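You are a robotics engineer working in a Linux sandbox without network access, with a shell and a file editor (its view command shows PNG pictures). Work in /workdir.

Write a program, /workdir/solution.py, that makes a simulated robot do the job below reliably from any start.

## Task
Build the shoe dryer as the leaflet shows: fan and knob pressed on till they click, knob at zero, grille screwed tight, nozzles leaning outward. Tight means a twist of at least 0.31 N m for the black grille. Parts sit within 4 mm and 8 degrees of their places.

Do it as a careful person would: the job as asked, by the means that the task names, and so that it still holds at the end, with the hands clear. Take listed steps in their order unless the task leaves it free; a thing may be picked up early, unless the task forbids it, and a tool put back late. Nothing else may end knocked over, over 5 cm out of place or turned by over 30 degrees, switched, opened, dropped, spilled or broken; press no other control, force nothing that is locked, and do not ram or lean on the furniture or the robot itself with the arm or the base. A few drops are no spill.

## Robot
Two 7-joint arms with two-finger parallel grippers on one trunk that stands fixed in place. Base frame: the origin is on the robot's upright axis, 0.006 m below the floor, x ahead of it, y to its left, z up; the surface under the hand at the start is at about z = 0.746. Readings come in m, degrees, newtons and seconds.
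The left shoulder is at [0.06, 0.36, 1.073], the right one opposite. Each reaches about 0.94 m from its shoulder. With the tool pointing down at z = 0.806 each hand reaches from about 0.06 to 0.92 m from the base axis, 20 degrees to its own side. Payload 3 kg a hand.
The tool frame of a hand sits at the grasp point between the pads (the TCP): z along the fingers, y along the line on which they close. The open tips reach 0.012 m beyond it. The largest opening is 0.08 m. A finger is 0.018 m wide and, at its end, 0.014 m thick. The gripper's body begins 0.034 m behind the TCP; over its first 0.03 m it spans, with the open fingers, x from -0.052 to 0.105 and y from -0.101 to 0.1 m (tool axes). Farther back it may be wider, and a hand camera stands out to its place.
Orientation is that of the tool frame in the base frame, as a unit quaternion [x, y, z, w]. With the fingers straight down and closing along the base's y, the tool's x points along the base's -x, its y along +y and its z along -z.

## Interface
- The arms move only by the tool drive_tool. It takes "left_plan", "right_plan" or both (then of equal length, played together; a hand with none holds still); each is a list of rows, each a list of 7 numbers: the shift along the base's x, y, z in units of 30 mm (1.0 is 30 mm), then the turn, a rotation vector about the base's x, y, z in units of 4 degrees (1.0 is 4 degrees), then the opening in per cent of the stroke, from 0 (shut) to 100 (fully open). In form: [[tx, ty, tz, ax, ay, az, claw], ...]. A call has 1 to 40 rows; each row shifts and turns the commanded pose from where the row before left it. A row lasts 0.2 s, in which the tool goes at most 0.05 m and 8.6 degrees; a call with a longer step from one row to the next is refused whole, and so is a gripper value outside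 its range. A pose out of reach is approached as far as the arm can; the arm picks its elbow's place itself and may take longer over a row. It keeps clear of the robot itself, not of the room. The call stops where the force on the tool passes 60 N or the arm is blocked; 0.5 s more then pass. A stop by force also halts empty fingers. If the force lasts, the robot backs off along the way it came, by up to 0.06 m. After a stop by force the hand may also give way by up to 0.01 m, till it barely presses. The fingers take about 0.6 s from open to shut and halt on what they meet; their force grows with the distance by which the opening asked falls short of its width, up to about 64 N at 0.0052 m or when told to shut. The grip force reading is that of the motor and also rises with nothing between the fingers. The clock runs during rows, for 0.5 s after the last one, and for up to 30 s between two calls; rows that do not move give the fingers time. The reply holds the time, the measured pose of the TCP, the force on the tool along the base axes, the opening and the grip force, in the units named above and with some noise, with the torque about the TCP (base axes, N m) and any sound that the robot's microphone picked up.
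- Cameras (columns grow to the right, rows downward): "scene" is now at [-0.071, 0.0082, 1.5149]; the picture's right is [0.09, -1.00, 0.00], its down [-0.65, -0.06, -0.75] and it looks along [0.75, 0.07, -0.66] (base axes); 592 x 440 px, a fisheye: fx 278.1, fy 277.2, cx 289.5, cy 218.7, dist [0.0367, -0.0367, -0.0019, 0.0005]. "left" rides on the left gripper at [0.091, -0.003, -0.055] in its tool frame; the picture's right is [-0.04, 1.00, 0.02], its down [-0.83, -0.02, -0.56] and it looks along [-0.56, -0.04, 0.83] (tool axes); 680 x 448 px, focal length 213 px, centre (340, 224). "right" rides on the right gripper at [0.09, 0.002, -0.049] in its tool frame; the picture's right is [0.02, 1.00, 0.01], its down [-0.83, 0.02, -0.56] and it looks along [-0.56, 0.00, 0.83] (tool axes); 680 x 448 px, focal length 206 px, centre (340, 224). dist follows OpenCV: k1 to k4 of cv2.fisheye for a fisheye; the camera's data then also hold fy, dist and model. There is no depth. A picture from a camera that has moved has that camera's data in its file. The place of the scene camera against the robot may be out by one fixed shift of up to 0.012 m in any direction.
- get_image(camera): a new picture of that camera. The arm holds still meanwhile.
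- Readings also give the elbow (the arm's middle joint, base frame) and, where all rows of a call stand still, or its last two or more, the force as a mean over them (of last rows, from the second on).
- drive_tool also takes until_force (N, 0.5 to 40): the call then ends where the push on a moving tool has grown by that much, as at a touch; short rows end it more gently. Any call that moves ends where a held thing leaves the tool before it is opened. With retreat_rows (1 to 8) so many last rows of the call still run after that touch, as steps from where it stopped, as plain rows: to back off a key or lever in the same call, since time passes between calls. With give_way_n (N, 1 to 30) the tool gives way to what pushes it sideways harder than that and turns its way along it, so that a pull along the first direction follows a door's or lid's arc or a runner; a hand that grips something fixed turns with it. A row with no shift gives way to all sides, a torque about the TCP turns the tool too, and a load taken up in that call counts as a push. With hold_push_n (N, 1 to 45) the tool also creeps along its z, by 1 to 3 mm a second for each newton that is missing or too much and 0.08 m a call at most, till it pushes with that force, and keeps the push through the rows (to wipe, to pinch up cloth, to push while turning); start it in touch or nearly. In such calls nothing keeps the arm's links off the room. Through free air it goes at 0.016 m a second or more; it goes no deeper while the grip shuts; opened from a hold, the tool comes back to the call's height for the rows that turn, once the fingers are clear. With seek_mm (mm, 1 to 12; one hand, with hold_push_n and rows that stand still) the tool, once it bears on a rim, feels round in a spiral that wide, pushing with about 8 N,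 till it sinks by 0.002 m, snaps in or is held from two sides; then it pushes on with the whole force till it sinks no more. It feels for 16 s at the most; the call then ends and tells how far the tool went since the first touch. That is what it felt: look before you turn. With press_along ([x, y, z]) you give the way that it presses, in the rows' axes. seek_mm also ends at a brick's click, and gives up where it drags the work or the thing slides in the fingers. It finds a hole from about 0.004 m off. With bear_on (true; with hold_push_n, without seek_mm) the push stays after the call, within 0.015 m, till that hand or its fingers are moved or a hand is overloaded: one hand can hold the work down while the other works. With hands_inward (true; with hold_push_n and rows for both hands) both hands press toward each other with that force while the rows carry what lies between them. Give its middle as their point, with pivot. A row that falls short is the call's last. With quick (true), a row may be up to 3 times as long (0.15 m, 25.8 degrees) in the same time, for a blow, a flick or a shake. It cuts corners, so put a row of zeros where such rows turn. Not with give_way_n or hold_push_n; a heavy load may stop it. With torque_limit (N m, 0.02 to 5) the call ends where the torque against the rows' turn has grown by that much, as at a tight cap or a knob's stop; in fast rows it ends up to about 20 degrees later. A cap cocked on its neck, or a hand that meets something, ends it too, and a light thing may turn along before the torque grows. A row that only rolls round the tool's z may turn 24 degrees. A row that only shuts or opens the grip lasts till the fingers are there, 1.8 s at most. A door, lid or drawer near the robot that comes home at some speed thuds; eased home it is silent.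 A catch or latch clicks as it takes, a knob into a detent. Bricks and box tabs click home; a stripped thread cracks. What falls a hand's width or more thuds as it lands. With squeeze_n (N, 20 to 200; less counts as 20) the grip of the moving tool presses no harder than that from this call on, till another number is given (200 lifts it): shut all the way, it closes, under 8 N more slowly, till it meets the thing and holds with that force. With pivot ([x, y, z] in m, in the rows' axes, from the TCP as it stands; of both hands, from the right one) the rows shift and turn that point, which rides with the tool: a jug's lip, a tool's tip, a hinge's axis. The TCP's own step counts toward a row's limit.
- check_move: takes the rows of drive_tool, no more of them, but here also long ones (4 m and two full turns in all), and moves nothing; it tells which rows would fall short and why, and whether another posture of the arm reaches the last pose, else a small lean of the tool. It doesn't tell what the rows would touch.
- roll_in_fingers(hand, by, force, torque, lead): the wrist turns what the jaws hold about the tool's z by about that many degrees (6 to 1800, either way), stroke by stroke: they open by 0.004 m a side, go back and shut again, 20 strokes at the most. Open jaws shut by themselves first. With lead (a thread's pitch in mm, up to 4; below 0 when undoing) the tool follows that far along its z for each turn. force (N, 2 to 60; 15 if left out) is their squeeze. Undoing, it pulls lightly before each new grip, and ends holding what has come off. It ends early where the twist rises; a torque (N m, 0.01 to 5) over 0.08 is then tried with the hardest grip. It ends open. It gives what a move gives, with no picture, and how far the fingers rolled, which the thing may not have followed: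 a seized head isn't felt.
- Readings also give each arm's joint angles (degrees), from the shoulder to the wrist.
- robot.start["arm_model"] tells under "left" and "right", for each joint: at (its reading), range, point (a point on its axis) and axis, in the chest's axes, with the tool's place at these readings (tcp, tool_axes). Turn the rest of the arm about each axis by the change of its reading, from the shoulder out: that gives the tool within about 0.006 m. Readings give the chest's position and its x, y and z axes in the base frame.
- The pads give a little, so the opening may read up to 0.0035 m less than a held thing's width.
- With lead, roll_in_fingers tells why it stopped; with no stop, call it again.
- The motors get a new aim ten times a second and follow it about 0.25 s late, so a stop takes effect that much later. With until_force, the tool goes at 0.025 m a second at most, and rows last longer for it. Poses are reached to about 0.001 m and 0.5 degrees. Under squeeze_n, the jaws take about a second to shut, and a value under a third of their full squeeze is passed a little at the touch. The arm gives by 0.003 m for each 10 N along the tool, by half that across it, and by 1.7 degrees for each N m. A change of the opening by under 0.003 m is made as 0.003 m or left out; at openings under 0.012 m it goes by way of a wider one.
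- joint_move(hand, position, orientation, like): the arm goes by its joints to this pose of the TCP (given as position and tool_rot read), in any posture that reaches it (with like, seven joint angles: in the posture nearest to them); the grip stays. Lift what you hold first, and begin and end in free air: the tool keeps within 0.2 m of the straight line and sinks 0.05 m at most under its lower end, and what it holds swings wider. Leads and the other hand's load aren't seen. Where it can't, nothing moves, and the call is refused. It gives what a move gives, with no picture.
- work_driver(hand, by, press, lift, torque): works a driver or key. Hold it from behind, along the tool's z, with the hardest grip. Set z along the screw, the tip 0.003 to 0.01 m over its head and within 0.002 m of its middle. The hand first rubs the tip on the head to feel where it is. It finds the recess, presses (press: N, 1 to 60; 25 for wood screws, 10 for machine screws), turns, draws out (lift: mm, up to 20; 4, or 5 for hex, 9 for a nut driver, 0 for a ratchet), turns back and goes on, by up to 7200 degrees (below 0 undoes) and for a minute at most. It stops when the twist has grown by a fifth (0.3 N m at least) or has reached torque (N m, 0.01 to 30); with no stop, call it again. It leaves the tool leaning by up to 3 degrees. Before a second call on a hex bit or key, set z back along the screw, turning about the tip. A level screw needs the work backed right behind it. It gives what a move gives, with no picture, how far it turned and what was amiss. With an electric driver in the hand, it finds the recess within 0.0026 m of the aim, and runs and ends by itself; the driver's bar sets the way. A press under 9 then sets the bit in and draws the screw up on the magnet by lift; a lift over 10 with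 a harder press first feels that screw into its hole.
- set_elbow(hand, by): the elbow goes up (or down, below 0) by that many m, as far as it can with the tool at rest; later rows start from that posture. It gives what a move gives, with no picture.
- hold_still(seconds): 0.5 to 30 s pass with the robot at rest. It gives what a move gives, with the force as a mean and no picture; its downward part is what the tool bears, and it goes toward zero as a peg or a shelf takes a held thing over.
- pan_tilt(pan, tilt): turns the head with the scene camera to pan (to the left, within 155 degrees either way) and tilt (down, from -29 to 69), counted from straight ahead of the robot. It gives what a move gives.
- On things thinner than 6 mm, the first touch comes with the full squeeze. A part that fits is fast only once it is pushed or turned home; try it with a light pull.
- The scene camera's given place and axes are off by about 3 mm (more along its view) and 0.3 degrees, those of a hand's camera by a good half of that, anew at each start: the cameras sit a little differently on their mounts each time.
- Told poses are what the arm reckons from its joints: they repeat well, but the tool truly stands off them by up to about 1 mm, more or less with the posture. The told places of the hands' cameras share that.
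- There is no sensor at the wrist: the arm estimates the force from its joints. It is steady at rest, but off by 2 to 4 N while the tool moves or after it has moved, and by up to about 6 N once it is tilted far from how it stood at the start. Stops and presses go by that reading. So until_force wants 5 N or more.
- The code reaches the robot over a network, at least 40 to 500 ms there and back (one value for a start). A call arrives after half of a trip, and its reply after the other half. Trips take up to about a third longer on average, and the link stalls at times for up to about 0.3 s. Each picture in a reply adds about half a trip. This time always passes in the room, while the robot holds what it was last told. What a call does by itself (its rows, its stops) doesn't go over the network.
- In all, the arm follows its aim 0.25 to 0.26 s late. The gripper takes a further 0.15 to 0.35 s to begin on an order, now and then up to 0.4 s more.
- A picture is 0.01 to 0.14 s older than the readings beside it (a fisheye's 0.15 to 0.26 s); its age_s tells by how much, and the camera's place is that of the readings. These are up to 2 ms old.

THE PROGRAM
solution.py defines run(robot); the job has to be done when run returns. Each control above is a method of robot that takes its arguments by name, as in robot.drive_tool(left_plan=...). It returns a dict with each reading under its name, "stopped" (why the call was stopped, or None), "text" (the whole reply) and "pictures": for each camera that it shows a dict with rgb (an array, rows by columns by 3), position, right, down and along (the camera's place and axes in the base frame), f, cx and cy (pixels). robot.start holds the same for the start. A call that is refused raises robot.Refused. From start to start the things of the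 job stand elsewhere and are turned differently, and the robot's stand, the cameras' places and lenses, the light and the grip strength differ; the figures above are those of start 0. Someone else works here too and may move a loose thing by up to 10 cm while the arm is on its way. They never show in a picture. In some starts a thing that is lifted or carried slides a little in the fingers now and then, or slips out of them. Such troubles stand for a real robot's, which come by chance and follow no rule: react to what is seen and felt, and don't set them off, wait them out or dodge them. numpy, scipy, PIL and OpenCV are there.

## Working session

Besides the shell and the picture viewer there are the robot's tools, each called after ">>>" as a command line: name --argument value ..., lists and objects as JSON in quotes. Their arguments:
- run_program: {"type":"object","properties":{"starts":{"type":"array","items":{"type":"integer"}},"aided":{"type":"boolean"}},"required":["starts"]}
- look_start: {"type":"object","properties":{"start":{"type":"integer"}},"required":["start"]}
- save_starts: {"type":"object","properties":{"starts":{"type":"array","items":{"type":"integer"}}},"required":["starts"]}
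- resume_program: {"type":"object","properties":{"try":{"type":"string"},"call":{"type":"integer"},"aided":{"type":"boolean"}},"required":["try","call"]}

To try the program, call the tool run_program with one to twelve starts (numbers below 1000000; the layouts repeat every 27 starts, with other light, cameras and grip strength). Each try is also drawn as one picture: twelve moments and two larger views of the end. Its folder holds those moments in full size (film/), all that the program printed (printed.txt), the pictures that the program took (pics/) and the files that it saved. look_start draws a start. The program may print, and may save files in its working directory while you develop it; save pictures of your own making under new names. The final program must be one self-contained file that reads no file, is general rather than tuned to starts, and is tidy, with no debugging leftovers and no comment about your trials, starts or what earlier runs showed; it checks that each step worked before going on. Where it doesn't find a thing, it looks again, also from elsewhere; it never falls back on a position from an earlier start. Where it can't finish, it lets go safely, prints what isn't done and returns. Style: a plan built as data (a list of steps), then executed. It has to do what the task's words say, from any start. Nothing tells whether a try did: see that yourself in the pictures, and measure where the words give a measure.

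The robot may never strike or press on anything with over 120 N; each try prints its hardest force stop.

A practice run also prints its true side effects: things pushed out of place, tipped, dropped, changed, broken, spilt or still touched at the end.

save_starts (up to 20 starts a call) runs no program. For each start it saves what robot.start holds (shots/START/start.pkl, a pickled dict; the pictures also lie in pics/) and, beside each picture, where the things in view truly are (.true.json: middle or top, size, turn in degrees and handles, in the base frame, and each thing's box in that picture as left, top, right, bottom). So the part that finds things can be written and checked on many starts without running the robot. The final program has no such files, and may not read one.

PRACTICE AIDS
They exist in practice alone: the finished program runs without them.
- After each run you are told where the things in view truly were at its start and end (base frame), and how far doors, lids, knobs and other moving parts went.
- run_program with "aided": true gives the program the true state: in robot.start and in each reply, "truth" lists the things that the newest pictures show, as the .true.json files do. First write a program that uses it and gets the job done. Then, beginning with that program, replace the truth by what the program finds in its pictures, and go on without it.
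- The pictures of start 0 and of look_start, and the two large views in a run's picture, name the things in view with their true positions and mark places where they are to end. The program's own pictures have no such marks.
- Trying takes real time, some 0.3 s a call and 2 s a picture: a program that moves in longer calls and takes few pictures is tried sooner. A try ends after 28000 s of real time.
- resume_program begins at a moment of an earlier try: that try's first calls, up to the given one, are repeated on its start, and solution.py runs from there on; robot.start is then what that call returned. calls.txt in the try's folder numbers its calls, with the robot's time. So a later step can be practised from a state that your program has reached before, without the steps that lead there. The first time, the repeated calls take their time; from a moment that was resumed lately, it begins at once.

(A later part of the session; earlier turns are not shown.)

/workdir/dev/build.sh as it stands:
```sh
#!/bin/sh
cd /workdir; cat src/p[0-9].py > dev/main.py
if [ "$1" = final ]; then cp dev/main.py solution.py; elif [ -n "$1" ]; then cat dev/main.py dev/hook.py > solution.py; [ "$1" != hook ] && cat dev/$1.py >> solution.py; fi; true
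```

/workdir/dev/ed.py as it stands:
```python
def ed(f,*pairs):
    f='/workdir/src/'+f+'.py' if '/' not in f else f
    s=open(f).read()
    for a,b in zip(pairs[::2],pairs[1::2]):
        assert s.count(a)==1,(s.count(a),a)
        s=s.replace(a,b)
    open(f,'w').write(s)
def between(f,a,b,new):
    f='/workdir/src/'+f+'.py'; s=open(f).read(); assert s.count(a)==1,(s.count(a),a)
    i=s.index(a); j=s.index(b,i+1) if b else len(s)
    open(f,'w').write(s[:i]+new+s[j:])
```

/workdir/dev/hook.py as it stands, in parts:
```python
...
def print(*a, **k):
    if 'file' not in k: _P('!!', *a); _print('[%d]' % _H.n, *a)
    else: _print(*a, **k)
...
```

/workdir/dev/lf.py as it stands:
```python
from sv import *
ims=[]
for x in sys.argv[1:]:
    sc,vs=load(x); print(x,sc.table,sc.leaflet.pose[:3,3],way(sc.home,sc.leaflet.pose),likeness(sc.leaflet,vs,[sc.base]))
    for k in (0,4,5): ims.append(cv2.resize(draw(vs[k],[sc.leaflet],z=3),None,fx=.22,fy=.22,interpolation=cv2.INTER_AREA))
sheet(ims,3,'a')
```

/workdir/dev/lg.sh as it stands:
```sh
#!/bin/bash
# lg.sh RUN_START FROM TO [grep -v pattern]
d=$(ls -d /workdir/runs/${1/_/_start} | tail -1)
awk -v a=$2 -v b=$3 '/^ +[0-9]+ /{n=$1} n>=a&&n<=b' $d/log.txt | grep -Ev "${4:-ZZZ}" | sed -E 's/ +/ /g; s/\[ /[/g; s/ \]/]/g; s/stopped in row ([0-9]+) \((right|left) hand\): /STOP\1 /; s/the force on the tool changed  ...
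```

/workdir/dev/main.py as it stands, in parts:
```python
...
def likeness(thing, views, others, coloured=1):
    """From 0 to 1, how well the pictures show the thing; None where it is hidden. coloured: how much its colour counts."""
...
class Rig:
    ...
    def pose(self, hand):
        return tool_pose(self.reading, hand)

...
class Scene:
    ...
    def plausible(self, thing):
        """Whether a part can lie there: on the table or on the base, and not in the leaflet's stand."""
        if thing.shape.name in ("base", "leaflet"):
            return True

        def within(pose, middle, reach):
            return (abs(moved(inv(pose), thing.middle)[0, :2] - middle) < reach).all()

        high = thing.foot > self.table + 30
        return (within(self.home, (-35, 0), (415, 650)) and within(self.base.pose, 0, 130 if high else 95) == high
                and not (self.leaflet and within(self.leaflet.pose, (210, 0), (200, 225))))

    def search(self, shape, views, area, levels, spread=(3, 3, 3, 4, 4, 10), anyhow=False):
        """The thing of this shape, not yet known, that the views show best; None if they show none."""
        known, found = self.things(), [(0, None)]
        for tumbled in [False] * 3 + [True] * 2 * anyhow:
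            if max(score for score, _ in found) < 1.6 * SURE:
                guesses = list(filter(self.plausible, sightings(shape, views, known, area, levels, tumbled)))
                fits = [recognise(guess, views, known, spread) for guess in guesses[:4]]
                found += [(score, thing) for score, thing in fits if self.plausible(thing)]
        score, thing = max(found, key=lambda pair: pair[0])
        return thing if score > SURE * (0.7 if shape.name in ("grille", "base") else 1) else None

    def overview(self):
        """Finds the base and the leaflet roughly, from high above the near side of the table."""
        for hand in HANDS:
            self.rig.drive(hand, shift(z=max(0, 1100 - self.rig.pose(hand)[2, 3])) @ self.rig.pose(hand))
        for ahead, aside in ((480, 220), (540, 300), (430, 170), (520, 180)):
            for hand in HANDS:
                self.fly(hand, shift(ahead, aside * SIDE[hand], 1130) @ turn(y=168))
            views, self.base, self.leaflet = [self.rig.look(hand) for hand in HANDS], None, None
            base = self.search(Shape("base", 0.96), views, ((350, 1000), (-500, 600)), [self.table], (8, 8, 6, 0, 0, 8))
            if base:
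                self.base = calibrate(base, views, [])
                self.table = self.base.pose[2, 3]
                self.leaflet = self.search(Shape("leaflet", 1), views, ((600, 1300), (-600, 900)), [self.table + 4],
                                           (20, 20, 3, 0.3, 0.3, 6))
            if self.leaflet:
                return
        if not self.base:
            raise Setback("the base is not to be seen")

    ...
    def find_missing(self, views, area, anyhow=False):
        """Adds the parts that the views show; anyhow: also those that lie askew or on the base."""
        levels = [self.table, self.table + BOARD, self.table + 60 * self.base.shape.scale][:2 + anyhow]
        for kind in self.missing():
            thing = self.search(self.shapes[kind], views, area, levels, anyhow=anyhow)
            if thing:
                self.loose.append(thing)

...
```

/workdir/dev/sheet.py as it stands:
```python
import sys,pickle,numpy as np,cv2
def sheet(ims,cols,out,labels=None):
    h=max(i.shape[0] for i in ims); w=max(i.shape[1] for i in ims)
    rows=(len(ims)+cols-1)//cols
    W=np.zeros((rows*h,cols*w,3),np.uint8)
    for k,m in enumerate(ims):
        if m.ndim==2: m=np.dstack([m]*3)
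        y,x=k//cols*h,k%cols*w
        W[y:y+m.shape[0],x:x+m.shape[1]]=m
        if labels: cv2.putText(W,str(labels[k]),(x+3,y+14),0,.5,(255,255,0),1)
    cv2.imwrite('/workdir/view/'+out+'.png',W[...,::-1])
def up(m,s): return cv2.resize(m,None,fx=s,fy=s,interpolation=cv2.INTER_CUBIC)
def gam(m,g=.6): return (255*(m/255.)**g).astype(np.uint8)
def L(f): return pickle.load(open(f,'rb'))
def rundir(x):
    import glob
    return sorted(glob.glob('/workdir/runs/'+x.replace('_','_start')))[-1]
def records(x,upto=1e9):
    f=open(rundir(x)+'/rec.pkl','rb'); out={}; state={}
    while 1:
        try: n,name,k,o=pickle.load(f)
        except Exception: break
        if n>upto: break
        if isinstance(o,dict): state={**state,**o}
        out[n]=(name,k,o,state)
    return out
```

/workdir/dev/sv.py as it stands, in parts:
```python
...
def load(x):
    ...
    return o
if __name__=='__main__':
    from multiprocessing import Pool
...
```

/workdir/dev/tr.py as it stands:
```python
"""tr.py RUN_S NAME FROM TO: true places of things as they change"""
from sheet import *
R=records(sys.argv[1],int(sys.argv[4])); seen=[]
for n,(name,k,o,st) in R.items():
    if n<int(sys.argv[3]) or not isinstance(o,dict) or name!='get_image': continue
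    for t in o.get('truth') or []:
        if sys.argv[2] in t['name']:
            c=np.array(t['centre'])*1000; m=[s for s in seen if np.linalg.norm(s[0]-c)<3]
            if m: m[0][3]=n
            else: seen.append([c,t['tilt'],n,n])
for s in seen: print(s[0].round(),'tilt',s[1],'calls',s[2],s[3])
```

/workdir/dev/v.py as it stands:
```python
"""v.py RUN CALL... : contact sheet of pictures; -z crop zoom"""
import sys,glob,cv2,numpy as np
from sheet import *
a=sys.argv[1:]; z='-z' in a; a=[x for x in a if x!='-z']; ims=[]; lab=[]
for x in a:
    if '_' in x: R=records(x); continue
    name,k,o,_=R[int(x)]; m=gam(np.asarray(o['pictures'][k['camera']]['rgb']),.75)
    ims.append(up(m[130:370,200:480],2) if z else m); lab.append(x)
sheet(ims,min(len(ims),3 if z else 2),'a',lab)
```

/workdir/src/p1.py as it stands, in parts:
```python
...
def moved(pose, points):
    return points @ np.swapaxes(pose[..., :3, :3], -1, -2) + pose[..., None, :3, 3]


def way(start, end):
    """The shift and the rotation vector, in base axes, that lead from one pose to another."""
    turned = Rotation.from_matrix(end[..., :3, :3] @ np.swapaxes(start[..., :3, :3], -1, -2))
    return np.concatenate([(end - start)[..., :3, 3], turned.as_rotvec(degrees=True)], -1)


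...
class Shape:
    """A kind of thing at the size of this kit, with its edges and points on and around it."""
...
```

```bash
cd /workdir/dev; ./build.sh; cat rp.py | head -60; python3 lf.py 037_50 037_51 037_31 037_27; ls ../shots | head -40; python3 - <<'E'
import json,glob
for s in sorted(int(x.split('/')[-1]) for x in glob.glob('/workdir/shots/*') if x.split('/')[-1].isdigit()):
    T={}
    for f in glob.glob(f'/workdir/shots/{s}/**/*.true.json',recursive=True):
        d=json.load(open(f))
        for t in (d if isinstance(d,list) else d.get('things',[])): T[t['name']]=t
    print(s,[ (n,t['centre'],t.get('turn'),t['size']) for n,t in T.items() if 'leaf' in n or 'base' in n or 'stand' in n])
E
```

```text
"""replay helpers: job=replay('014_10',snap,upto) runs the current code on recorded replies"""
import os; os.environ['OMP_NUM_THREADS']='1'; os.environ['OPENBLAS_NUM_THREADS']='1'
import sys,glob,time,pickle
from sheet import *
exec(compile(open('/workdir/dev/main.py').read(),'/workdir/dev/main.py','exec'))
exec(open('/workdir/dev/hook.py').read().split("_lk = likeness")[0])
_s=open('/workdir/dev/hook.py').read(); exec(_s[_s.index('def _restore'):_s.index("_wrap(Job, 'prepare'")])
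np.set_printoptions(precision=2)
def snap(x,n):
    d=rundir(x); k=max(k for k in (int(f.split('snap')[1][:-4]) for f in glob.glob(d+'/snap*.pkl')) if k<=n)
    return _restore(f'{d}/snap{k}.pkl')
def view(R,n,job):
    name,k,o,st=R[n]; v=View(k['camera'],o['pictures'][k['camera']],st,job.rig.mounts); v.truth=o.get('truth'); return v
def true_thing(v,shape,near):
    c=[x for x in v.truth if _tn(shape.name) in x['name']]; x=min(c,key=lambda x:norm(np.array(x['centre'])*1000-near))
    return Thing(shape,shift(*np.array(x['centre'])*1000)@turn(z=x['yaw'])@shift(*-shape.middle))
def draw(v,things,z=1,crop=None,size=300,others=None,pad=12):
    lo=np.zeros(2,int); m=gam(v.rgb,.7)
    if crop is not None:
        uv=v.pixel(moved(v.inward@crop.pose,crop.shape.corners)); lo=np.clip(uv.min(0)-pad,0,[650,420]).astype(int); hi=np.clip(uv.max(0)+pad,lo+20,[680,448]).astype(int)
        m=m[lo[1]:hi[1],lo[0]:hi[0]]; z=size/max(hi-lo)
    m=cv2.resize(m,None,fx=z,fy=z,interpolation=cv2.INTER_CUBIC)
    for t in things:
        o=Outline(t,v,[x for x in (others or things) if x is not t],0)
        for q in (v.pixel(o.points)-lo+.5)*z-.5: cv2.circle(m,tuple(np.round(q).astype(int).tolist()),0 if z<2.5 else 1,(255,0,0) if t.shape.name!='knob' else (0,0,255),-1)
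    return m
037_50 748.7206013633864 [696.15 414.08 765.95] [ 42.19 121.12  11.27  -0.     0.    -1.63] 0.09351512661556403
037_51 749.6375116059223 [789.57 499.35 745.78] [123.25 193.61  -5.23  -0.    -0.    -0.44] 0.10158405149484027
037_31 730.7681307688965 [994.48 134.86 718.67] [241.53 223.71  -9.98  -0.     0.01  -0.46] 0.36488841213842876
037_27 745.7230465503548 [881.11 231.3  750.13] [275.65 105.93   5.37   0.     0.01  -2.23] 0.5288549171404181
0
1
10
11
12
13
14
15
16
17
18
19
2
20
21
22
23
24
25
26
27
28
29
3
30
31
4
5
54
55
6
7
8
9
0 [('shoe dryer base', [0.605, 0.126, 0.786], None, [0.234, 0.215, 0.08])]
1 [('shoe dryer base', [0.712, 0.096, 0.776], None, [0.222, 0.203, 0.076])]
2 [('shoe dryer base', [0.743, 0.02, 0.781], None, [0.223, 0.204, 0.076])]
3 [('shoe dryer base', [0.67, 0.129, 0.776], None, [0.226, 0.207, 0.077])]
4 [('shoe dryer base', [0.749, -0.088, 0.773], None, [0.23, 0.211, 0.079])]
5 [('shoe dryer base', [0.736, 0.021, 0.781], None, [0.239, 0.219, 0.082])]
6 [('shoe dryer base', [0.735, 0.123, 0.789], None, [0.229, 0.21, 0.078])]
7 [('shoe dryer base', [0.72, 0.126, 0.781], None, [0.23, 0.211, 0.078])]
8 [('shoe dryer base', [0.688, 0.002, 0.775], None, [0.224, 0.205, 0.077])]
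9 [('shoe dryer base', [0.632, 0.213, 0.788], None, [0.228, 0.209, 0.078])]
10 [('shoe dryer base', [0.702, 0.073, 0.784], None, [0.222, 0.203, 0.076])]
11 [('shoe dryer base', [0.634, 0.004, 0.781], None, [0.223, 0.204, 0.076])]
12 [('shoe dryer base', [0.631, 0.068, 0.783], None, [0.223, 0.204, 0.076])]
13 [('shoe dryer base', [0.635, 0.095, 0.783], None, [0.229, 0.21, 0.078])]
14 [('shoe dryer base', [0.66, 0.11, 0.785], None, [0.233, 0.214, 0.08])]
15 [('shoe dryer base', [0.675, 0.061, 0.78], None, [0.23, 0.211, 0.078])]
16 [('shoe dryer base', [0.674, 0.245, 0.788], None, [0.227, 0.208, 0.078])]
17 [('shoe dryer base', [0.7, 0.027, 0.778], None, [0.224, 0.205, 0.077])]
18 [('shoe dryer base', [0.617, 0.132, 0.781], None, [0.229, 0.21, 0.078])]
19 [('shoe dryer base', [0.681, 0.14, 0.775], None, [0.224, 0.205, 0.076])]
20 [('shoe dryer base', [0.705, 0.091, 0.791], None, [0.239, 0.219, 0.082])]
21 [('shoe dryer base', [0.648, 0.02, 0.771], None, [0.229, 0.21, 0.078])]
22 [('shoe dryer base', [0.726, 0.034, 0.774], None, [0.228, 0.209, 0.078])]
23 [('shoe dryer base', [0.659, 0.297, 0.79], None, [0.237, 0.217, 0.081])]
24 [('shoe dryer base', [0.665, 0.306, 0.789], None, [0.233, 0.213, 0.08])]
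25 [('shoe dryer base', [0.646, 0.284, 0.77], None, [0.228, 0.209, 0.078])]
26 [('shoe dryer base', [0.687, -0.001, 0.771], None, [0.235, 0.215, 0.08])]
27 [('shoe dryer base', [0.605, 0.126, 0.786], None, [0.234, 0.215, 0.08])]
28 [('shoe dryer base', [0.712, 0.096, 0.776], None, [0.222, 0.203, 0.076])]
29 [('shoe dryer base', [0.743, 0.021, 0.781], None, [0.223, 0.204, 0.076])]
30 [('shoe dryer base', [0.67, 0.129, 0.776], None, [0.226, 0.207, 0.077])]
31 [('shoe dryer base', [0.75, -0.088, 0.773], None, [0.23, 0.211, 0.079])]
54 [('shoe dryer base', [0.605, 0.126, 0.786], None, [0.234, 0.215, 0.08])]
55 [('shoe dryer base', [0.712, 0.096, 0.776], None, [0.222, 0.203, 0.076])]
```

View /workdir/view/a.png

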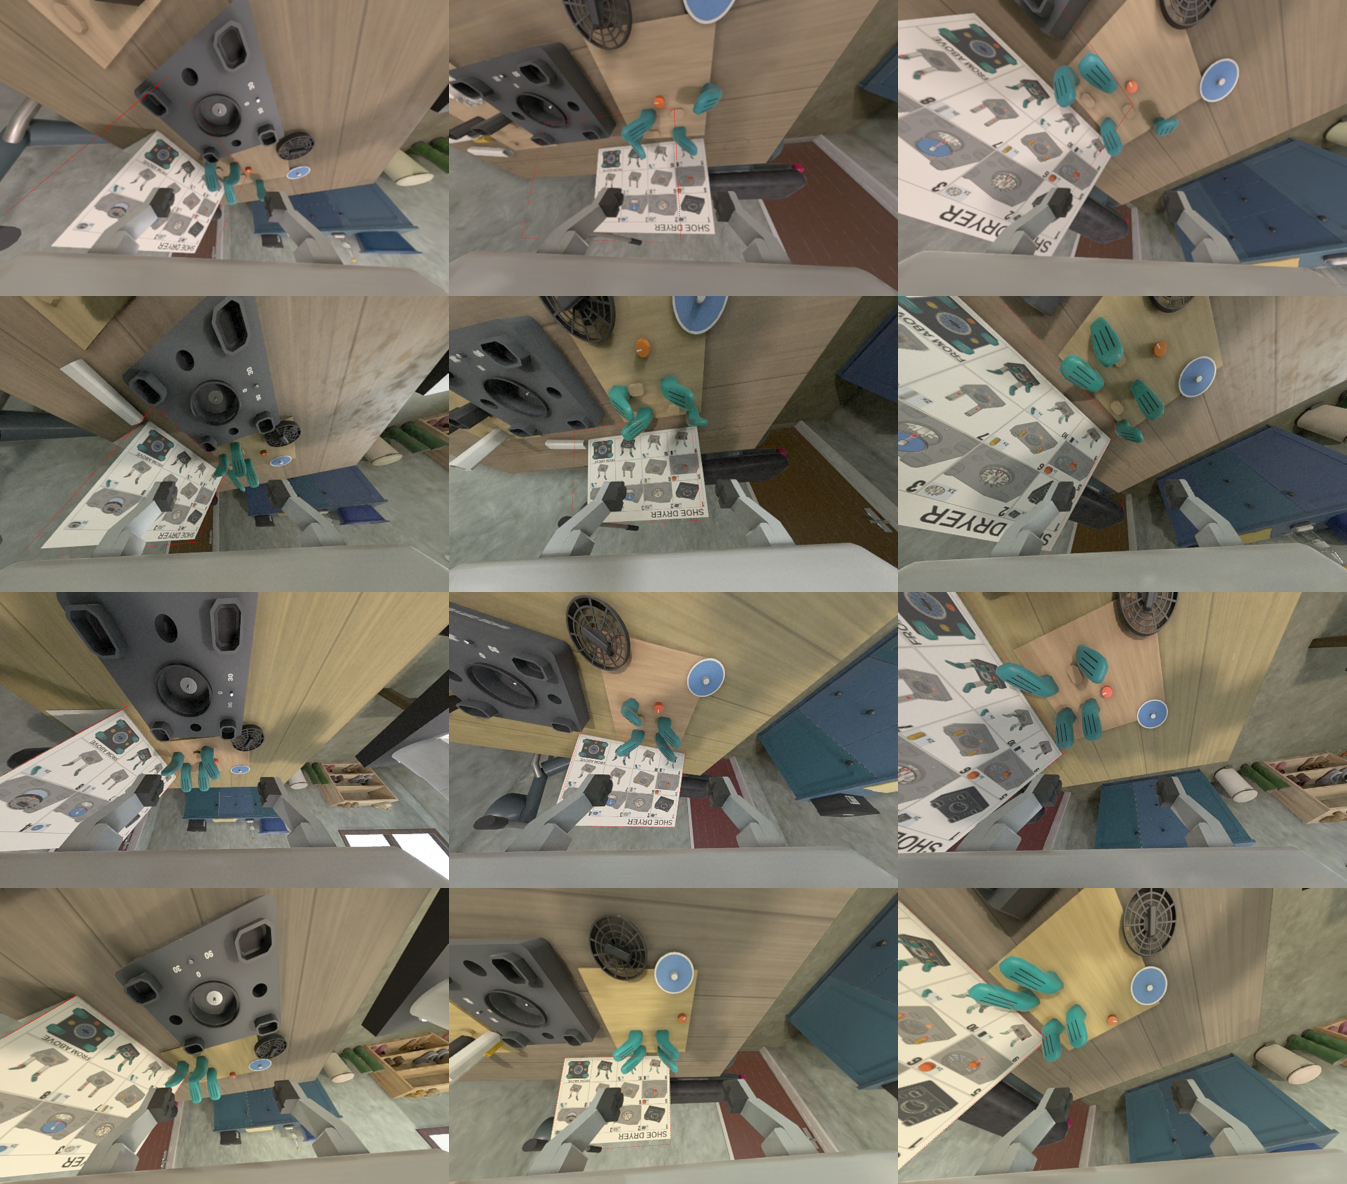

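```bash
cd /workdir/dev; ls ../runs | tail -60 | tr '\n' ' '; cat > lf2.py <<'E'
from sv import *
def go(x):
  try:
    sc,vs=load(x); o=x+' old %s %.2f'%(way(sc.home,sc.leaflet.pose)[[0,1,2,5]].round(),likeness(sc.leaflet,vs,[sc.base]) or 0)
    X,Y,_=sc.base.middle
    for rep in range(2):
        sc.leaflet=None; t0=time.time()
        l=sc.search(Shape('leaflet',1),vs,((X+150,X+550),(Y-400,Y+600)),[sc.table+4],(10,10,1,0.3,0.3,3))
        o+=' | %.0fs '%(time.time()-t0)+(str((inv(sc.home)@l.pose)[:3,3].round())+str(way(sc.home,l.pose)[3:].round(1))+' %.2f'%likeness(l,vs,[sc.base]) if l else 'None')
    return o
  except Exception as e: return x+repr(e)
if __name__=='__main__':
    from multiprocessing import Pool
    for r in Pool(2).imap(go,sys.argv[1:]): print(r,flush=True)
E
python3 lf2.py 037_{50,51,31,27,28,29,36,37,52,41,15,21} 036_{3,7,11,16,17,18,20,13,22,6}
```

```text
021_start0 021_start1 021_start10 021_start13 021_start19 021_start2 021_start22 021_start24 021_start4 021_start5 021_start6 021_start9 022_start26 023_start10 023_start14 023_start2 023_start23 023_start25 023_start4 024_start10 025_start10 026_start10 027_start10 028_start10 029_start10 030_start10 031_start1 031_start10 031_start2 031_start23 031_start25 031_start4 032_start1 033_start25 034_start25 035_start1 036_start11 036_start13 036_start15 036_start16 036_start17 036_start18 036_start20 036_start21 036_start22 036_start3 036_start6 036_start7 037_start15 037_start21 037_start27 037_start28 037_start29 037_start31 037_start36 037_start37 037_start41 037_start50 037_start51 037_start52 037_50 old [ 42. 121.  11.  -2.] 0.09 | 2s [209. 193.  -1.][-0.  0. -0.] 0.75 | 2s [209. 193.  -1.][-0.  0. -0.] 0.75
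037_51 old [123. 194.  -5.  -0.] 0.10 | 2s [203. 189.   3.][-0. -0.  0.] 0.78 | 1s [203. 189.   3.][-0. -0.  0.] 0.78
037_31 old [242. 224. -10.  -0.] 0.36 | 2s [189. 275.   7.][-0.   0.  -1.4] 0.63 | 1s [189. 275.   7.][-0.   0.  -1.4] 0.63
037_27 old [276. 106.   5.  -2.] 0.53 | 2s [275. 112.   7.][ 0.   0.  -2.5] 0.64 | 2s [275. 112.   7.][-0.   0.  -2.5] 0.62
037_28 old [214. 121.   6.   0.] 0.41 | 2s [197. 139.  12.][ 0. -0. -0.] 0.73 | 3s [197. 139.  12.][ 0. -0. -0.] 0.72
037_29 old [220. 237.  -2.  -3.] 0.17 | 3s [212. 192.   8.][ 0.  0. -2.] 0.78 | 1s [212. 192.   8.][ 0.  0. -2.] 0.78
037_36 old [206. 182.   5.   3.] 0.62 | 1s [209. 177.   7.][ 0.  -0.   2.9] 0.85 | 1s [209. 177.   7.][ 0.  -0.   2.9] 0.85
037_37 old [162. 224.  -7.   4.] 0.18 | 2s [181. 229.  14.][-0.  -0.   1.1] 0.75 | 2s [181. 229.  14.][-0.  -0.   1.1] 0.75
037_52 old [179. 218.   5.   1.] 0.68 | 2s [211. 187.   6.][ 0. -0.  1.] 0.77 | 2s [211. 187.   6.][ 0. -0.  1.] 0.77
037_41 old [176. 216.   6.   0.] 0.59 | 1s [202. 189.   8.][ 0. -0.  0.] 0.86 | 1s [202. 189.   8.][ 0. -0.  0.] 0.86
037_15 old [186. 193.   6.   2.] 0.54 | 1s [198. 179.   7.][-0.  -0.   1.9] 0.83 | 2s [198. 179.   7.][-0.  -0.   1.9] 0.84
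037_21 old [217. 189.   6.   0.] 0.60 | 1s [200. 205.   6.][-0.  0. -0.] 0.78 | 5s None
036_3 old [155. 151.  -1.  -4.] 0.06 | 2s [201. 187.   9.][ 0.  -0.  -0.2] 0.79 | 2s [201. 187.   9.][ 0.  -0.  -0.2] 0.79
036_7 old [203. 185.   4.   6.] 0.47 | 1s [203. 188.   6.][ 0.  -0.   6.2] 0.83 | 2s [203. 188.   6.][ 0.  -0.   6.2] 0.84
036_11 old [258. 119.   1.  -3.] 0.39 | 2s [249. 123.   9.][ 0.  -0.  -4.4] 0.82 | 2s [249. 123.   9.][ 0.  -0.  -4.4] 0.82
036_16 old [153. 205. -13.   0.] 0.36 | 2s [191. 184.   4.][ 0.  -0.   0.1] 0.82 | 1s [191. 184.   4.][ 0. -0.  0.] 0.81
036_17 old [205. 125. -11.   2.] 0.37 | 1s [194. 151.   8.][ 0.  -0.   1.6] 0.86 | 1s [193. 151.   8.][ 0.  -0.   1.6] 0.86
036_18 old [271. 122.   5.  -7.] 0.47 | 2s [275. 104.   9.][-0.  -0.  -7.9] 0.82 | 2s [275. 104.   9.][-0.  -0.  -7.9] 0.83
036_20 old [205. 188.   5.   0.] 0.43 | 1s [199. 191.   9.][ 0.  -0.   0.1] 0.82 | 2s [199. 191.   9.][ 0.  -0.   0.1] 0.82
036_13 old [252. 180.   6.   2.] 0.55 | 2s [251. 178.   9.][ 0.  -0.   1.8] 0.69 | 2s [251. 178.   9.][ 0.  -0.   1.8] 0.69
036_22 old [147. 221.   4.  -1.] 0.31 | 2s [201. 180.   5.][ 0.  -0.  -1.3] 0.73 | 2s [201. 180.   5.][ 0.  -0.  -1.3] 0.73
036_6 old [189. 134. -10.  -4.] 0.26 | 1s [185. 143.  13.][-0.  -0.  -4.3] 0.91 | 2s [185. 143.  13.][-0.  -0.  -4.3] 0.91
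```

```bash
cd /workdir/dev; python3 - <<'E'
from ed import *
ed('p4','''        """Whether a part can lie there: on the table or on the base, and not in the leaflet's stand."""
        if thing.shape.name in ("base", "leaflet"):
            return True
''','''        """Whether a thing can be there: the leaflet behind the base, a part on the table or the base and clear of the leaflet."""
        if thing.shape.name in ("base", "leaflet"):
            return not self.base or moved(inv(thing.pose), self.base.middle)[0, 0] < -130
''',
'''spread=(3, 3, 3, 4, 4, 10), anyhow=False):''','''spread=(3, 3, 3, 4, 4, 10), anyhow=False, rounds=3):''',
'''[False] * 3 + [True] * 2 * anyhow''','''[False] * rounds + [True] * 2 * anyhow''',
'''    def overview(self):
''','''    def find_leaflet(self, views):
        (x, y, _), before, self.leaflet = self.base.middle, self.leaflet, None
        self.leaflet = self.search(Shape("leaflet", 1), views, ((x + 100, x + 550), (y - 500, y + 700)), [self.table + 7],
                                   (14, 14, 2, 0.3, 0.3, 4), rounds=6) or before

    def overview(self):
''',
'''                self.leaflet = self.search(Shape("leaflet", 1), views, ((600, 1300), (-600, 900)), [self.table + 4],
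                                           (20, 20, 3, 0.3, 0.3, 6))
''','''                self.find_leaflet(views)
''',
'''        self.table = self.base.pose[2, 3]
        self.find_missing(views''','''        self.table = self.base.pose[2, 3]
        self.find_leaflet(views)
        self.find_missing(views''')
E
./build.sh; W=170 ./lg.sh 037_27 180 330 | head -150
```

```text
 180 t311 L take_hold/reach/drive 1 [-0.7 0.1 0.7] -> [605.4 125.8 837.9] F [0.8 0.8 -0.6] Tz 0.27 w21.8 E21
 182 t314 L take_hold/close_on/grip 1 [0. 0. 0.] -> [605.5 125.8 838.] F [0.6 0.7 -0.7] Tz 0.27 w11.6 E21
 183 t315 L screw/push 3 [0. 0. 0.] hold_push_n=19.3 -> [605.5 125.8 837.9] F [-7.7 4.7 20.5] Tz 0.27 w11.6 E21
 184 t320 L screw/twist 40 [0. 0. 0.] hold_push_n=20 torque_limit=0.55 -> [605.3 125.6 837.8] F [-0.5 2.1 0.8] Tz 0.23 w11.6 E30 STOP13 the torque grew by the amount aske
 185 t321 L screw/twist 9 [0. 0. 0.] hold_push_n=20 torque_limit=0.55 -> [605.4 125.5 837.9] F [0.2 1.6 1.5] Tz 0.18 w11.9 E30 STOP3 the torque grew by the amount asked; 
 186 t322 L screw/lift_off/grip 1 [0. 0. 0.] -> [605.3 125.5 837.8] F [1.5 1. 0.] Tz 0.02 w21.8 E30
 187 t323 L lift_off/back_out/drive 3 [-0.1 -0. 34.] -> [605.4 126.1 871.2] F [1.2 1.7 -1.1] Tz 0.14 w21.8 E27
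== STEP knob 0 call 187 t 323.4 cpu 100
 ROUTE knob [686.5 492.8 761.1] pick left g304 lean10 insert left g304 lean10
 188 t326 L approach/travel/drive 5 [67.7 164.1 16.8] -> [672.7 289.8 888.3] F [1.8 0.8 -0.8] Tz 0.04 w37.0 E29
 189 t328 L approach/travel/drive 6 [13.4 204.1 2.2] -> [686.2 493.3 890.5] F [1. 1.3 -2.7] Tz 0.18 w37.0 E30
 190 t329 L travel/reach/drive 3 [0. 0.1 -86.] -> [686.3 493.8 803.9] F [2.1 0.9 -1.3] Tz 0.14 w37.0 E37
 191 img left approach/watch/look
 follow knob 0.73 [-0.8 -0.6 0.1 -0. -0. 3.1] err [0.8 0.2 -0.8] yaw 0 tilt 0.0/0 
 192 t330 L approach/reach/drive 1 [-0.8 -0.6 -16.7] -> [685.2 493.2 788.] F [1.4 1.4 0.] Tz 0.16 w37.0 E38
 193 t332 L approach/lower/drive 4 [0.1 0. -18.5] until_force=6 -> [686. 493.6 768.9] F [1.9 1. -0.3] Tz 0.16 w37.0 E40
 short -0.4
 194 img left approach/watch/look
 follow knob 0.61 [0.2 -1.3 0.4 -0. 0. 0.4] err [0.9 -1.1 -0.5] yaw 1 tilt 0.0/0 
 195 t333 L take_hold/reach/drive 1 [0. -1.4 0.5] -> [685.8 491.7 770.1] F [2.1 1.9 -0.1] Tz 0.06 w37.0 E39
 197 t336 L take_hold/close_on/grip 1 [0. 0. 0.] -> [685.5 491.7 769.7] F [1.5 1.8 -0.6] Tz 0.08 w25.7 E39
 198 img left lifts_alone/watch/look
 held knob 0.6 0.64 [0.2 0.1 0.1 0. 0. 0.] err [0.9 -0.9 -0.7] yaw 1 tilt 0.0/0
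 199 t338 L lifts_alone/reach/drive 3 [-0.1 -0.1 17.] -> [686. 491.7 786.6] F [1. 1.8 -1.9] Tz 0.02 w25.7 E38
 201 img left lifts_alone/watch/look
 held knob 0.59 0.64 [-0.1 -0.1 -0.1 -0. 0. -0.] err [0.4 -1. 0.1] yaw 1 tilt 0.0/0
 LOAD 1.1 stays 0.36 knob free foot 7.2 [('noz', 19)]
 202 t341 L carry/travel/drive 5 [0.4 0. 102.5] -> [685.9 491.8 888.4] F [1.5 0.7 -1.9] Tz 0.07 w25.7 E30
 203 t343 L carry/travel/drive 6 [2.8 -221. 3.5] -> [691.9 293.9 892.5] F [2. 0.3 -1.3] Tz 0.08 w0.0 E46 heard: thud STOP6 the held thing left the tool; the commanded pos
!! knob: the part has left the fingers
== STEP knob 1 call 203 t 343.4 cpu 102
 204 t344 L fly/travel/drive 2 [0. -0. 41.7] -> [691.5 294.1 933.3] F [2. 1.9 -1.1] Tz 0.01 w0.0 E41
 205 t347 L fly/travel/drive 4 [-94. 68.4 91.3] -> [597.9 362.7 1025.3] F [2.1 0.4 -0.4] Tz 0.22 w0.0 E2
 206 t349 L fly/travel/drive 4 [-127.9 48. 61.9] -> [470.1 411.1 1087.] F [1.4 2.3 -0.9] Tz 0.12 w0.0 E37
 207 t350 L fly/travel/drive 4 [-130. 24.7 4.5] -> [340. 435.3 1090.9] F [1.9 1.5 -2.3] Tz 0.3 w0.0 E57
 208 t354 L withdraw/park/straighten joint 1 [0 0 0] hand=left position=[0.34, 0.43537043506083944, 1.09] orientation=[0.0, 1.0, 0.0, 6.123233995736766e-17] like=[15.0657
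 209 t355 L fly/travel/drive 4 [110. -11.6 25.] -> [450.3 423.5 1114.8] F [1.5 2. -1.] Tz 0.05 w79.5 E80
 210 t357 L fly/travel/drive 5 [129. -27.2 -18.1] -> [579.1 397. 1097.3] F [0.5 1.4 -1.8] Tz 0.1 w79.5 E19
 211 t359 L fly/travel/drive 4 [116.1 -45.7 -69.5] -> [694.8 350.8 1027.] F [2.4 1.8 -0.9] Tz -0.02 w79.5 E47
 212 img left look_around/look_at/look
 213 t361 L fly/travel/drive 5 [-24. -17.5 -3.7] -> [671.9 333.2 1024.4] F [2. 1.6 -1.7] Tz 0.0 w79.5 E40
 214 t362 L fly/travel/drive 5 [-34.6 -22.5 -3.8] -> [636.5 310.4 1019.6] F [2. 2. 0.2] Tz 0.09 w79.5 E15
 215 img left look_around/look_at/look
 216 t365 L fly/travel/drive 10 [23.8 -66.6 -0.4] -> [660.3 244.7 1019.9] F [0.9 3.9 -0.5] Tz 0.2 w79.5 E62
 217 img left look_around/look_at/look
 follow base 0.67 [0.5 0.1 -0.9 0. -0. -0.1] err [0.2 -0.2 0.8] yaw -0 tilt 0.1/0 
 follow nozzle 0.58 [0.5 0.9 -0. -0.1 -0.1 -0.3] err [1.6 -0.3 0.8] yaw 0 tilt 0.1/0 
 follow nozzle 0.57 [1.2 1. 0.2 0.2 -0.1 -0.8] err [1.8 0.6 -0.3] yaw -1 tilt 0.2/0 
 follow nozzle 0.59 [0.8 0.9 -0.1 0.1 -0. 0.4] err [1.6 1. 0.2] yaw -1 tilt 0.1/0 
 follow fan None [0. 0. 0. 0. 0. 0.] err [0.3 -0.1 0.2] yaw 2 tilt 0.3/0 
 follow filter 0.65 [0.3 -0.1 -0.6 0.1 0.1 -0.] err [0.6 -0.2 -0.3] yaw 0 tilt 0.4/0 
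 follow grille 0.47 [-0.5 0.3 -0.3 -0.5 0. 0.9] err [0.1 -0.5 -2.] yaw 0 tilt 0.7/0 
 search knob (array([688.2, 247.7, 763.8]), 'err [2.2 0.7 0.8] yaw 100 tilt 49.7/135')
 ROUTE nozzle [749.8 327.6 803.7] pick left g80 lean0 set_down left g80 lean0
 218 t384 L approach/travel/drive 9 [47.2 26.9 -50.9] -> [707.9 271.2 968.7] F [0.5 1. 0.5] Tz 0.38 w53.5 E60
 219 t387 L approach/travel/drive 10 [41.2 38.5 -72.4] -> [749.2 310.3 895.9] F [2. 1.9 -0.6] Tz 0.2 w53.5 E32
 220 t388 L travel/reach/drive 1 [-0.1 -0.2 -6.9] -> [749.2 310. 889.4] F [0.8 0.6 -0.7] Tz 0.27 w53.5 E33
 221 img left approach/watch/look
 follow nozzle 0.75 [-1. 0. 0.2 0. 0. -0.2] err [0.8 0.6 -0.1] yaw -1 tilt 0.2/0 
 222 t389 L approach/reach/drive 1 [-1.1 -0.1 -16.8] -> [748.3 309. 872.8] F [1.7 2.2 -0.1] Tz 0.12 w53.5 E32
 223 t391 L approach/lower/drive 7 [-0.1 0.2 -31.4] until_force=6 -> [747.6 309.6 840.3] F [1.6 1.9 -0.2] Tz 0.35 w53.5 E33
 short -0.9
 224 img left approach/watch/look
 follow nozzle 0.7 [-0. 0.1 -0. 0.1 0. 0.5] err [0.9 0.6 -0.2] yaw -0 tilt 0.3/0 
 225 t392 L take_hold/reach/drive 1 [0.3 -0. 0.1] -> [747.7 309.8 840.7] F [1.4 2.3 -0.7] Tz 0.24 w53.5 E33
 227 t396 L take_hold/close_on/grip 1 [0. 0. 0.] -> [747.7 309.8 840.7] F [1.4 2.4 -0.7] Tz 0.24 w43.6 E33
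 228 img left lifts_alone/watch/look
 held nozzle 0.68 0.69 [0. -0.1 -0. -0.1 0. 0.3] err [0.7 0.6 -0.2] yaw 0 tilt 0.3/0
 229 t397 L lifts_alone/reach/drive 3 [-0.2 0.1 16.8] -> [747.5 309.4 857.4] F [2.2 1.6 -1.4] Tz 0.01 w43.6 E32
 231 img left lifts_alone/watch/look
 held nozzle 0.68 0.7 [0.4 0.1 0.1 -0. 0. 0.2] err [0.7 0.5 0.6] yaw 0 tilt 0.4/0
 LOAD 0.7 stays 0.77 nozzle free foot 7.2 [('noz', 19)]
 232 t400 L carry/travel/drive 2 [-0. -0.3 28.4] -> [747.9 308.7 886.1] F [0.5 1.2 -1.7] Tz 0.16 w43.6 E31
 233 t403 L carry/travel/drive 9 [-167. -242.6 62.7] -> [580.3 66.9 948.9] F [2.1 2.2 -2.2] Tz 0.17 w43.6 E16
 234 t405 L carry/travel/drive 8 [-238.9 -102.1 -89.6] -> [341.3 -35.2 859.5] F [3.5 1. -2.2] Tz 0.18 w43.6 E7
 235 img left set_down/watch/look
 held nozzle 0.69 0.69 [-0.1 -0.3 -0.1 0. -0. 0.1] err [0.2 -0. 0.4] yaw 0 tilt 0.2/0
 236 t406 L set_down/reach/drive 1 [0.3 0.2 -11.7] -> [341.8 -35.6 848.] F [0.4 1.8 -1.] Tz 0.16 w43.6 E7
 237 t408 L set_down/lower/drive 5 [0. 0.1 -22.1] until_force=6 -> [342.3 -35.5 833.3] F [1.9 1.6 0.] Tz 0.22 w43.6 E8 STOP5 force
 short 7.7
 238 t409 L release/lift_off/grip 1 [0. 0. 0.] -> [342.3 -35.5 833.3] F [1.8 1.7 -0.1] Tz 0.22 w53.8 E8
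 239 t411 L lift_off/back_out/drive 5 [0.1 0.1 48.8] -> [342. -35.5 882.5] F [2.4 1. -0.5] Tz -0.05 w53.8 E5
 240 img left set_down/watch/look
 follow nozzle 0.72 [0.4 0.5 0. 0. 0. -0.6] err [0.1 0.6 0.5] yaw -1 tilt 0.1/0 
 ROUTE base [605.2 126.8 786.8] draw left g161 lean0
 241 t416 L approach/travel/drive 5 [182.6 65.6 -4.2] -> [524.8 30.1 878.7] F [0.3 1.5 -0.4] Tz -0.04 w44.6 E22
 242 t418 L approach/travel/drive 7 [165.8 169.4 -15.6] -> [690.7 199.9 862.1] F [1.3 0.1 -2.] Tz 0.13 w44.6 E51
 243 img left approach/watch/look
 follow base 0.59 [-0.4 0. 0.3 -0. -0. -0.] err [-0.2 -0.2 1.] yaw -0 tilt 0.1/0 
 244 t419 L approach/reach/drive 1 [-0.4 -0.1 -18.5] -> [690.5 200.3 844.3] F [1.4 1.7 -0.1] Tz 0.27 w44.6 E53
 245 t421 L approach/lower/drive 5 [-0. -0.2 -22.] until_force=6 -> [690.4 200.1 822.] F [1.3 0.1 -0.3] Tz 0.32 w44.6 E53
 short 0.0
 246 img left approach/watch/look
 follow base 0.57 [-0.4 -0. 0.3 0. -0. 0.] err [-0.6 -0.2 1.3] yaw -0 tilt 0.1/0 
 248 t424 L take_hold/close_on/grip 1 [0. 0. 0.] -> [690.3 199.9 822.1] F [1.1 -1.2 -0.2] Tz 0.58 w35.0 E53
 249 t427 L draw/drive 9 [-44.2 1. -0.4] until_force=25 -> [648.1 201.6 821.3] F [8.1 3. -0.2] Tz 0.72 w35.3 E57
 250 t428 L draw/lift_off/grip 1 [0. 0. 0.] -> [646. 200.8 822.5] F [3.6 1.5 -0.4] Tz 0.05 w45.2 E55
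 251 t429 L lift_off/back_out/drive 4 [0. 0.2 38.7] -> [646.1 200.4 860.9] F [1.8 -0.1 -1.] Tz -0.05 w45.2 E52
 252 t431 L fly/travel/drive 3 [0.1 -0.4 72.3] -> [645.6 200.8 933.6] F [2.3 0.1 -1.9] Tz 0.14 w79.9 E41
 253 t432 L fly/travel/drive 4 [-43.1 -11.6 21.6] -> [602.6 188.8 955.1] F [2.2 1.4 -0.3] Tz 0.19 w79.9 E18
 254 t434 L fly/travel/drive 5 [-64. -7.1 64.5] -> [539.4 181.3 1019.3] F [2.2 1.3 -0.7] Tz 0.14 w79.9 E10
 255 img left look_around/look_at/look
 256 t436 L fly/travel/drive 5 [-15.5 -28.4 -0.2] -> [523.1 152.7 1019.6] F [1. 0.9 -0.6] Tz 0.05 w79.9 E6
 257 t438 L fly/travel/drive 6 [-18.7 -33.4 0.2] -> [504.8 120.1 1020.] F [1.9 1.3 -1.1] Tz 0.09 w79.9 E0
 258 img left look_around/look_at/look
 259 t440 L fly/travel/drive 3 [92.7 -51.6 24.2] -> [597.4 67.7 1043.9] F [2.1 2.3 -0.1] Tz 0.11 w79.9 E0
 260 t441 L fly/travel/drive 3 [72.6 -44.2 0.7] -> [669.4 24.1 1045.] F [0.7 2. -0.3] Tz 0.18 w79.9 E9
 261 t442 L fly/travel/drive 3 [46.6 -32.6 -17.1] -> [716.4 -8.9 1027.2] F [0.2 2.4 -1.1] Tz 0.27 w79.9 E12
 262 t444 L fly/travel/drive 3 [16. -16.8 -34.5] -> [732.4 -25.8 993.4] F [1. 0.7 -1.6] Tz 0.19 w79.9 E5
 263 img left look_around/look_at/look
 follow base 0.65 [4.5 -1.9 0.2 -0. -0. 1.4] err [0.7 -0.4 1.5] yaw 0 tilt 0.1/0 
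 follow knob 0.05 [0. 0. 0. 0. 0. 0.] LOST
 follow fan None [0. 0. 0. 0. 0. 0.] err [0.7 -0.3 0.9] yaw 2 tilt 0.3/0 
 follow filter 0.74 [0.2 -0.3 0.6 0.2 0.1 -0.1] err [1.2 0.3 1.] yaw -0 tilt 0.3/0 
 follow grille 0.46 [-0.1 0.5 0.8 -0. -0.2 0.2] err [0.3 -0.2 -0.4] yaw -0 tilt 0.8/0 
 search knob (array([662.4, 247.7, 760.]), '')
 ROUTE base [566.7 126.6 787.5] draw left g109 lean0
 264 t451 L approach/travel/drive 4 [-4.5 10.6 -41.8] -> [727.5 -15.1 951.2] F [1.1 1.6 -0.8] Tz 0.13 w43.9 E7
 265 t452 L approach/travel/drive 4 [-27.6 26.5 -45.4] -> [699.8 11.6 905.7] F [1.3 2.6 -0.8] Tz 0.13 w43.9 E3
 266 t454 L approach/travel/drive 4 [-49. 41.1 -41.] -> [651.4 52.9 865.4] F [0.6 -0.2 -1.1] Tz 0.31 w43.9 E17
 267 t454 L travel/reach/drive 1 [-0.1 -0. -3.6] -> [651.2 53.2 860.5] F [1.1 1.4 -0.4] Tz 0.19 w43.9 E17
 268 img left approach/watch/look
 follow base 0.66 [-0.8 0.2 0.1 0. -0. -0.] err [-0.2 -0.2 1.6] yaw 0 tilt 0.1/0 
 269 t456 L approach/reach/drive 1 [-0.9 0.1 -16.7] -> [650.6 52.9 844.4] F [2.1 0.6 -0.1] Tz 0.22 w43.9 E18
 270 t457 L approach/lower/drive 5 [-0.1 -0. -21.9] until_force=6 -> [650.5 53.2 822.4] F [1.1 0.9 0.] Tz 0.24 w43.9 E18
 short -0.2
 271 img left approach/watch/look
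 follow base 0.58 [-0.2 0.3 0.1 -0. -0. -0.1] err [-0.4 0.1 1.7] yaw 0 tilt 0.1/0 
 273 t461 L take_hold/close_on/grip 1 [0. 0. 0.] -> [650.6 53. 822.1] F [-0.1 1.6 -0.4] Tz 0.24 w35.0 E17
 274 t463 L draw/drive 9 [-43.6 0.4 -0.5] until_force=25 -> [609.5 53. 821.7] F [9.4 1.1 -0.8] Tz -0.34 w35.3 E19
 275 t465 L draw/lift_off/grip 1 [0. 0. 0.] -> [608.2 53.1 821.7] F [2.7 1.2 -0.6] Tz 0.19 w45.2 E19
 276 t467 L lift_off/back_out/drive 4 [-1. 0.2 39.9] -> [606.5 52.6 861.5] F [1.8 1.1 -1.1] Tz -0.03 w45.2 E18
 277 t468 L fly/travel/drive 3 [0. -0. 72.1] -> [606.4 52.9 933.4] F [2.2 1.3 -1.8] Tz 0.14 w79.9 E15
 278 t470 L fly/travel/drive 6 [-26.6 70.3 27.4] -> [579.2 123.3 961.] F [2.9 -0.3 -0.9] Tz 0.07 w79.9 E16
 279 t472 L fly/travel/drive 7 [-50.6 62.1 58.6] -> [529.5 185.3 1019.5] F [3.3 -0.1 -2.] Tz 0.05 w79.9 E8
 280 img left look_around/look_at/look
 281 t474 L fly/travel/drive 5 [-26.2 -16.1 -0.1] -> [502.7 169.6 1019.8] F [1.2 2.5 -0.5] Tz 0.0 w79.9 E22
 282 t476 L fly/travel/drive 6 [-33.3 -22.5 0.] -> [469.8 146.4 1019.7] F [2.6 2.6 -1.9] Tz 0.03 w79.9 E51
 283 img left look_around/look_at/look
 284 t479 L fly/travel/drive 10 [21.7 -67.4 0.] -> [491.6 79.2 1019.9] F [1.8 1.8 -1.4] Tz 0.14 w79.9 E12
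 285 img left look_around/look_at/look
 follow base 0.65 [3.2 1.8 -0.2 -0. -0. -1.2] err [0.7 -0.1 1.4] yaw 0 tilt 0.1/0 
 follow knob 0.1 [0. 0. 0. 0. 0. 0.] LOST
 follow fan None [0. 0. 0. 0. 0. 0.] err [0.7 -0. 0.9] yaw 2 tilt 0.3/0 
 follow filter 0.78 [0. 0. 0.3 -0.1 0.1 0.1] err [0.3 -0.4 1.2] yaw 0 tilt 0.3/0 
 follow grille 0.44 [0.2 0.1 -0.4 0.1 0.1 -0.2] err [0.5 0.1 -0.9] yaw 0 tilt 0.6/0 
 search knob (array([642.3, 246.8, 761.5]), '')
 ROUTE knob [642.3 246.8 761.5] pick left g379 lean20 insert left g379 lean20
 286 t484 L approach/travel/drive 4 [81.9 59. -83.6] -> [572.9 137.8 935.8] F [0.7 0.2 0.1] Tz 0.35 w36.6 E80
 287 t486 L approach/travel/raise_elbow set_e 1 [0 0 0] hand=left by=0.011014479437753152 -> [573.1 138.2 935.5] F [1.1 0.8 -0.9] Tz 0.05 w36.6 E53
```

```bash
cd /workdir/dev; python3 tr.py 037_27 knob 200 500 | awk 'NR%2==0' | head -30; grep -n "img" ../runs/037_start27/log.txt | awk '{print $2}' | tr '\n' ' ' | cut -c1-900; python3 v.py 037_27 212 215 217 280 283 285
```

```text
[686. 247. 763.] tilt 135 calls 212 246
[643. 247. 760.] tilt 83 calls 280 474
6 7 13 17 22 25 28 31 41 44 48 51 54 57 64 67 71 75 78 82 85 88 90 94 97 100 103 106 110 112 116 120 123 126 129 132 134 138 140 143 158 161 175 179 191 194 198 201 212 215 217 221 224 228 231 235 240 243 246 255 258 263 268 271 280 283 285 291 294 308 310 312 316 319 334 336 338 342 345 361 364 367 371 374 388 391 393 397 410 413 428 430 432 436 448 451 465 467 470 474 477 
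```

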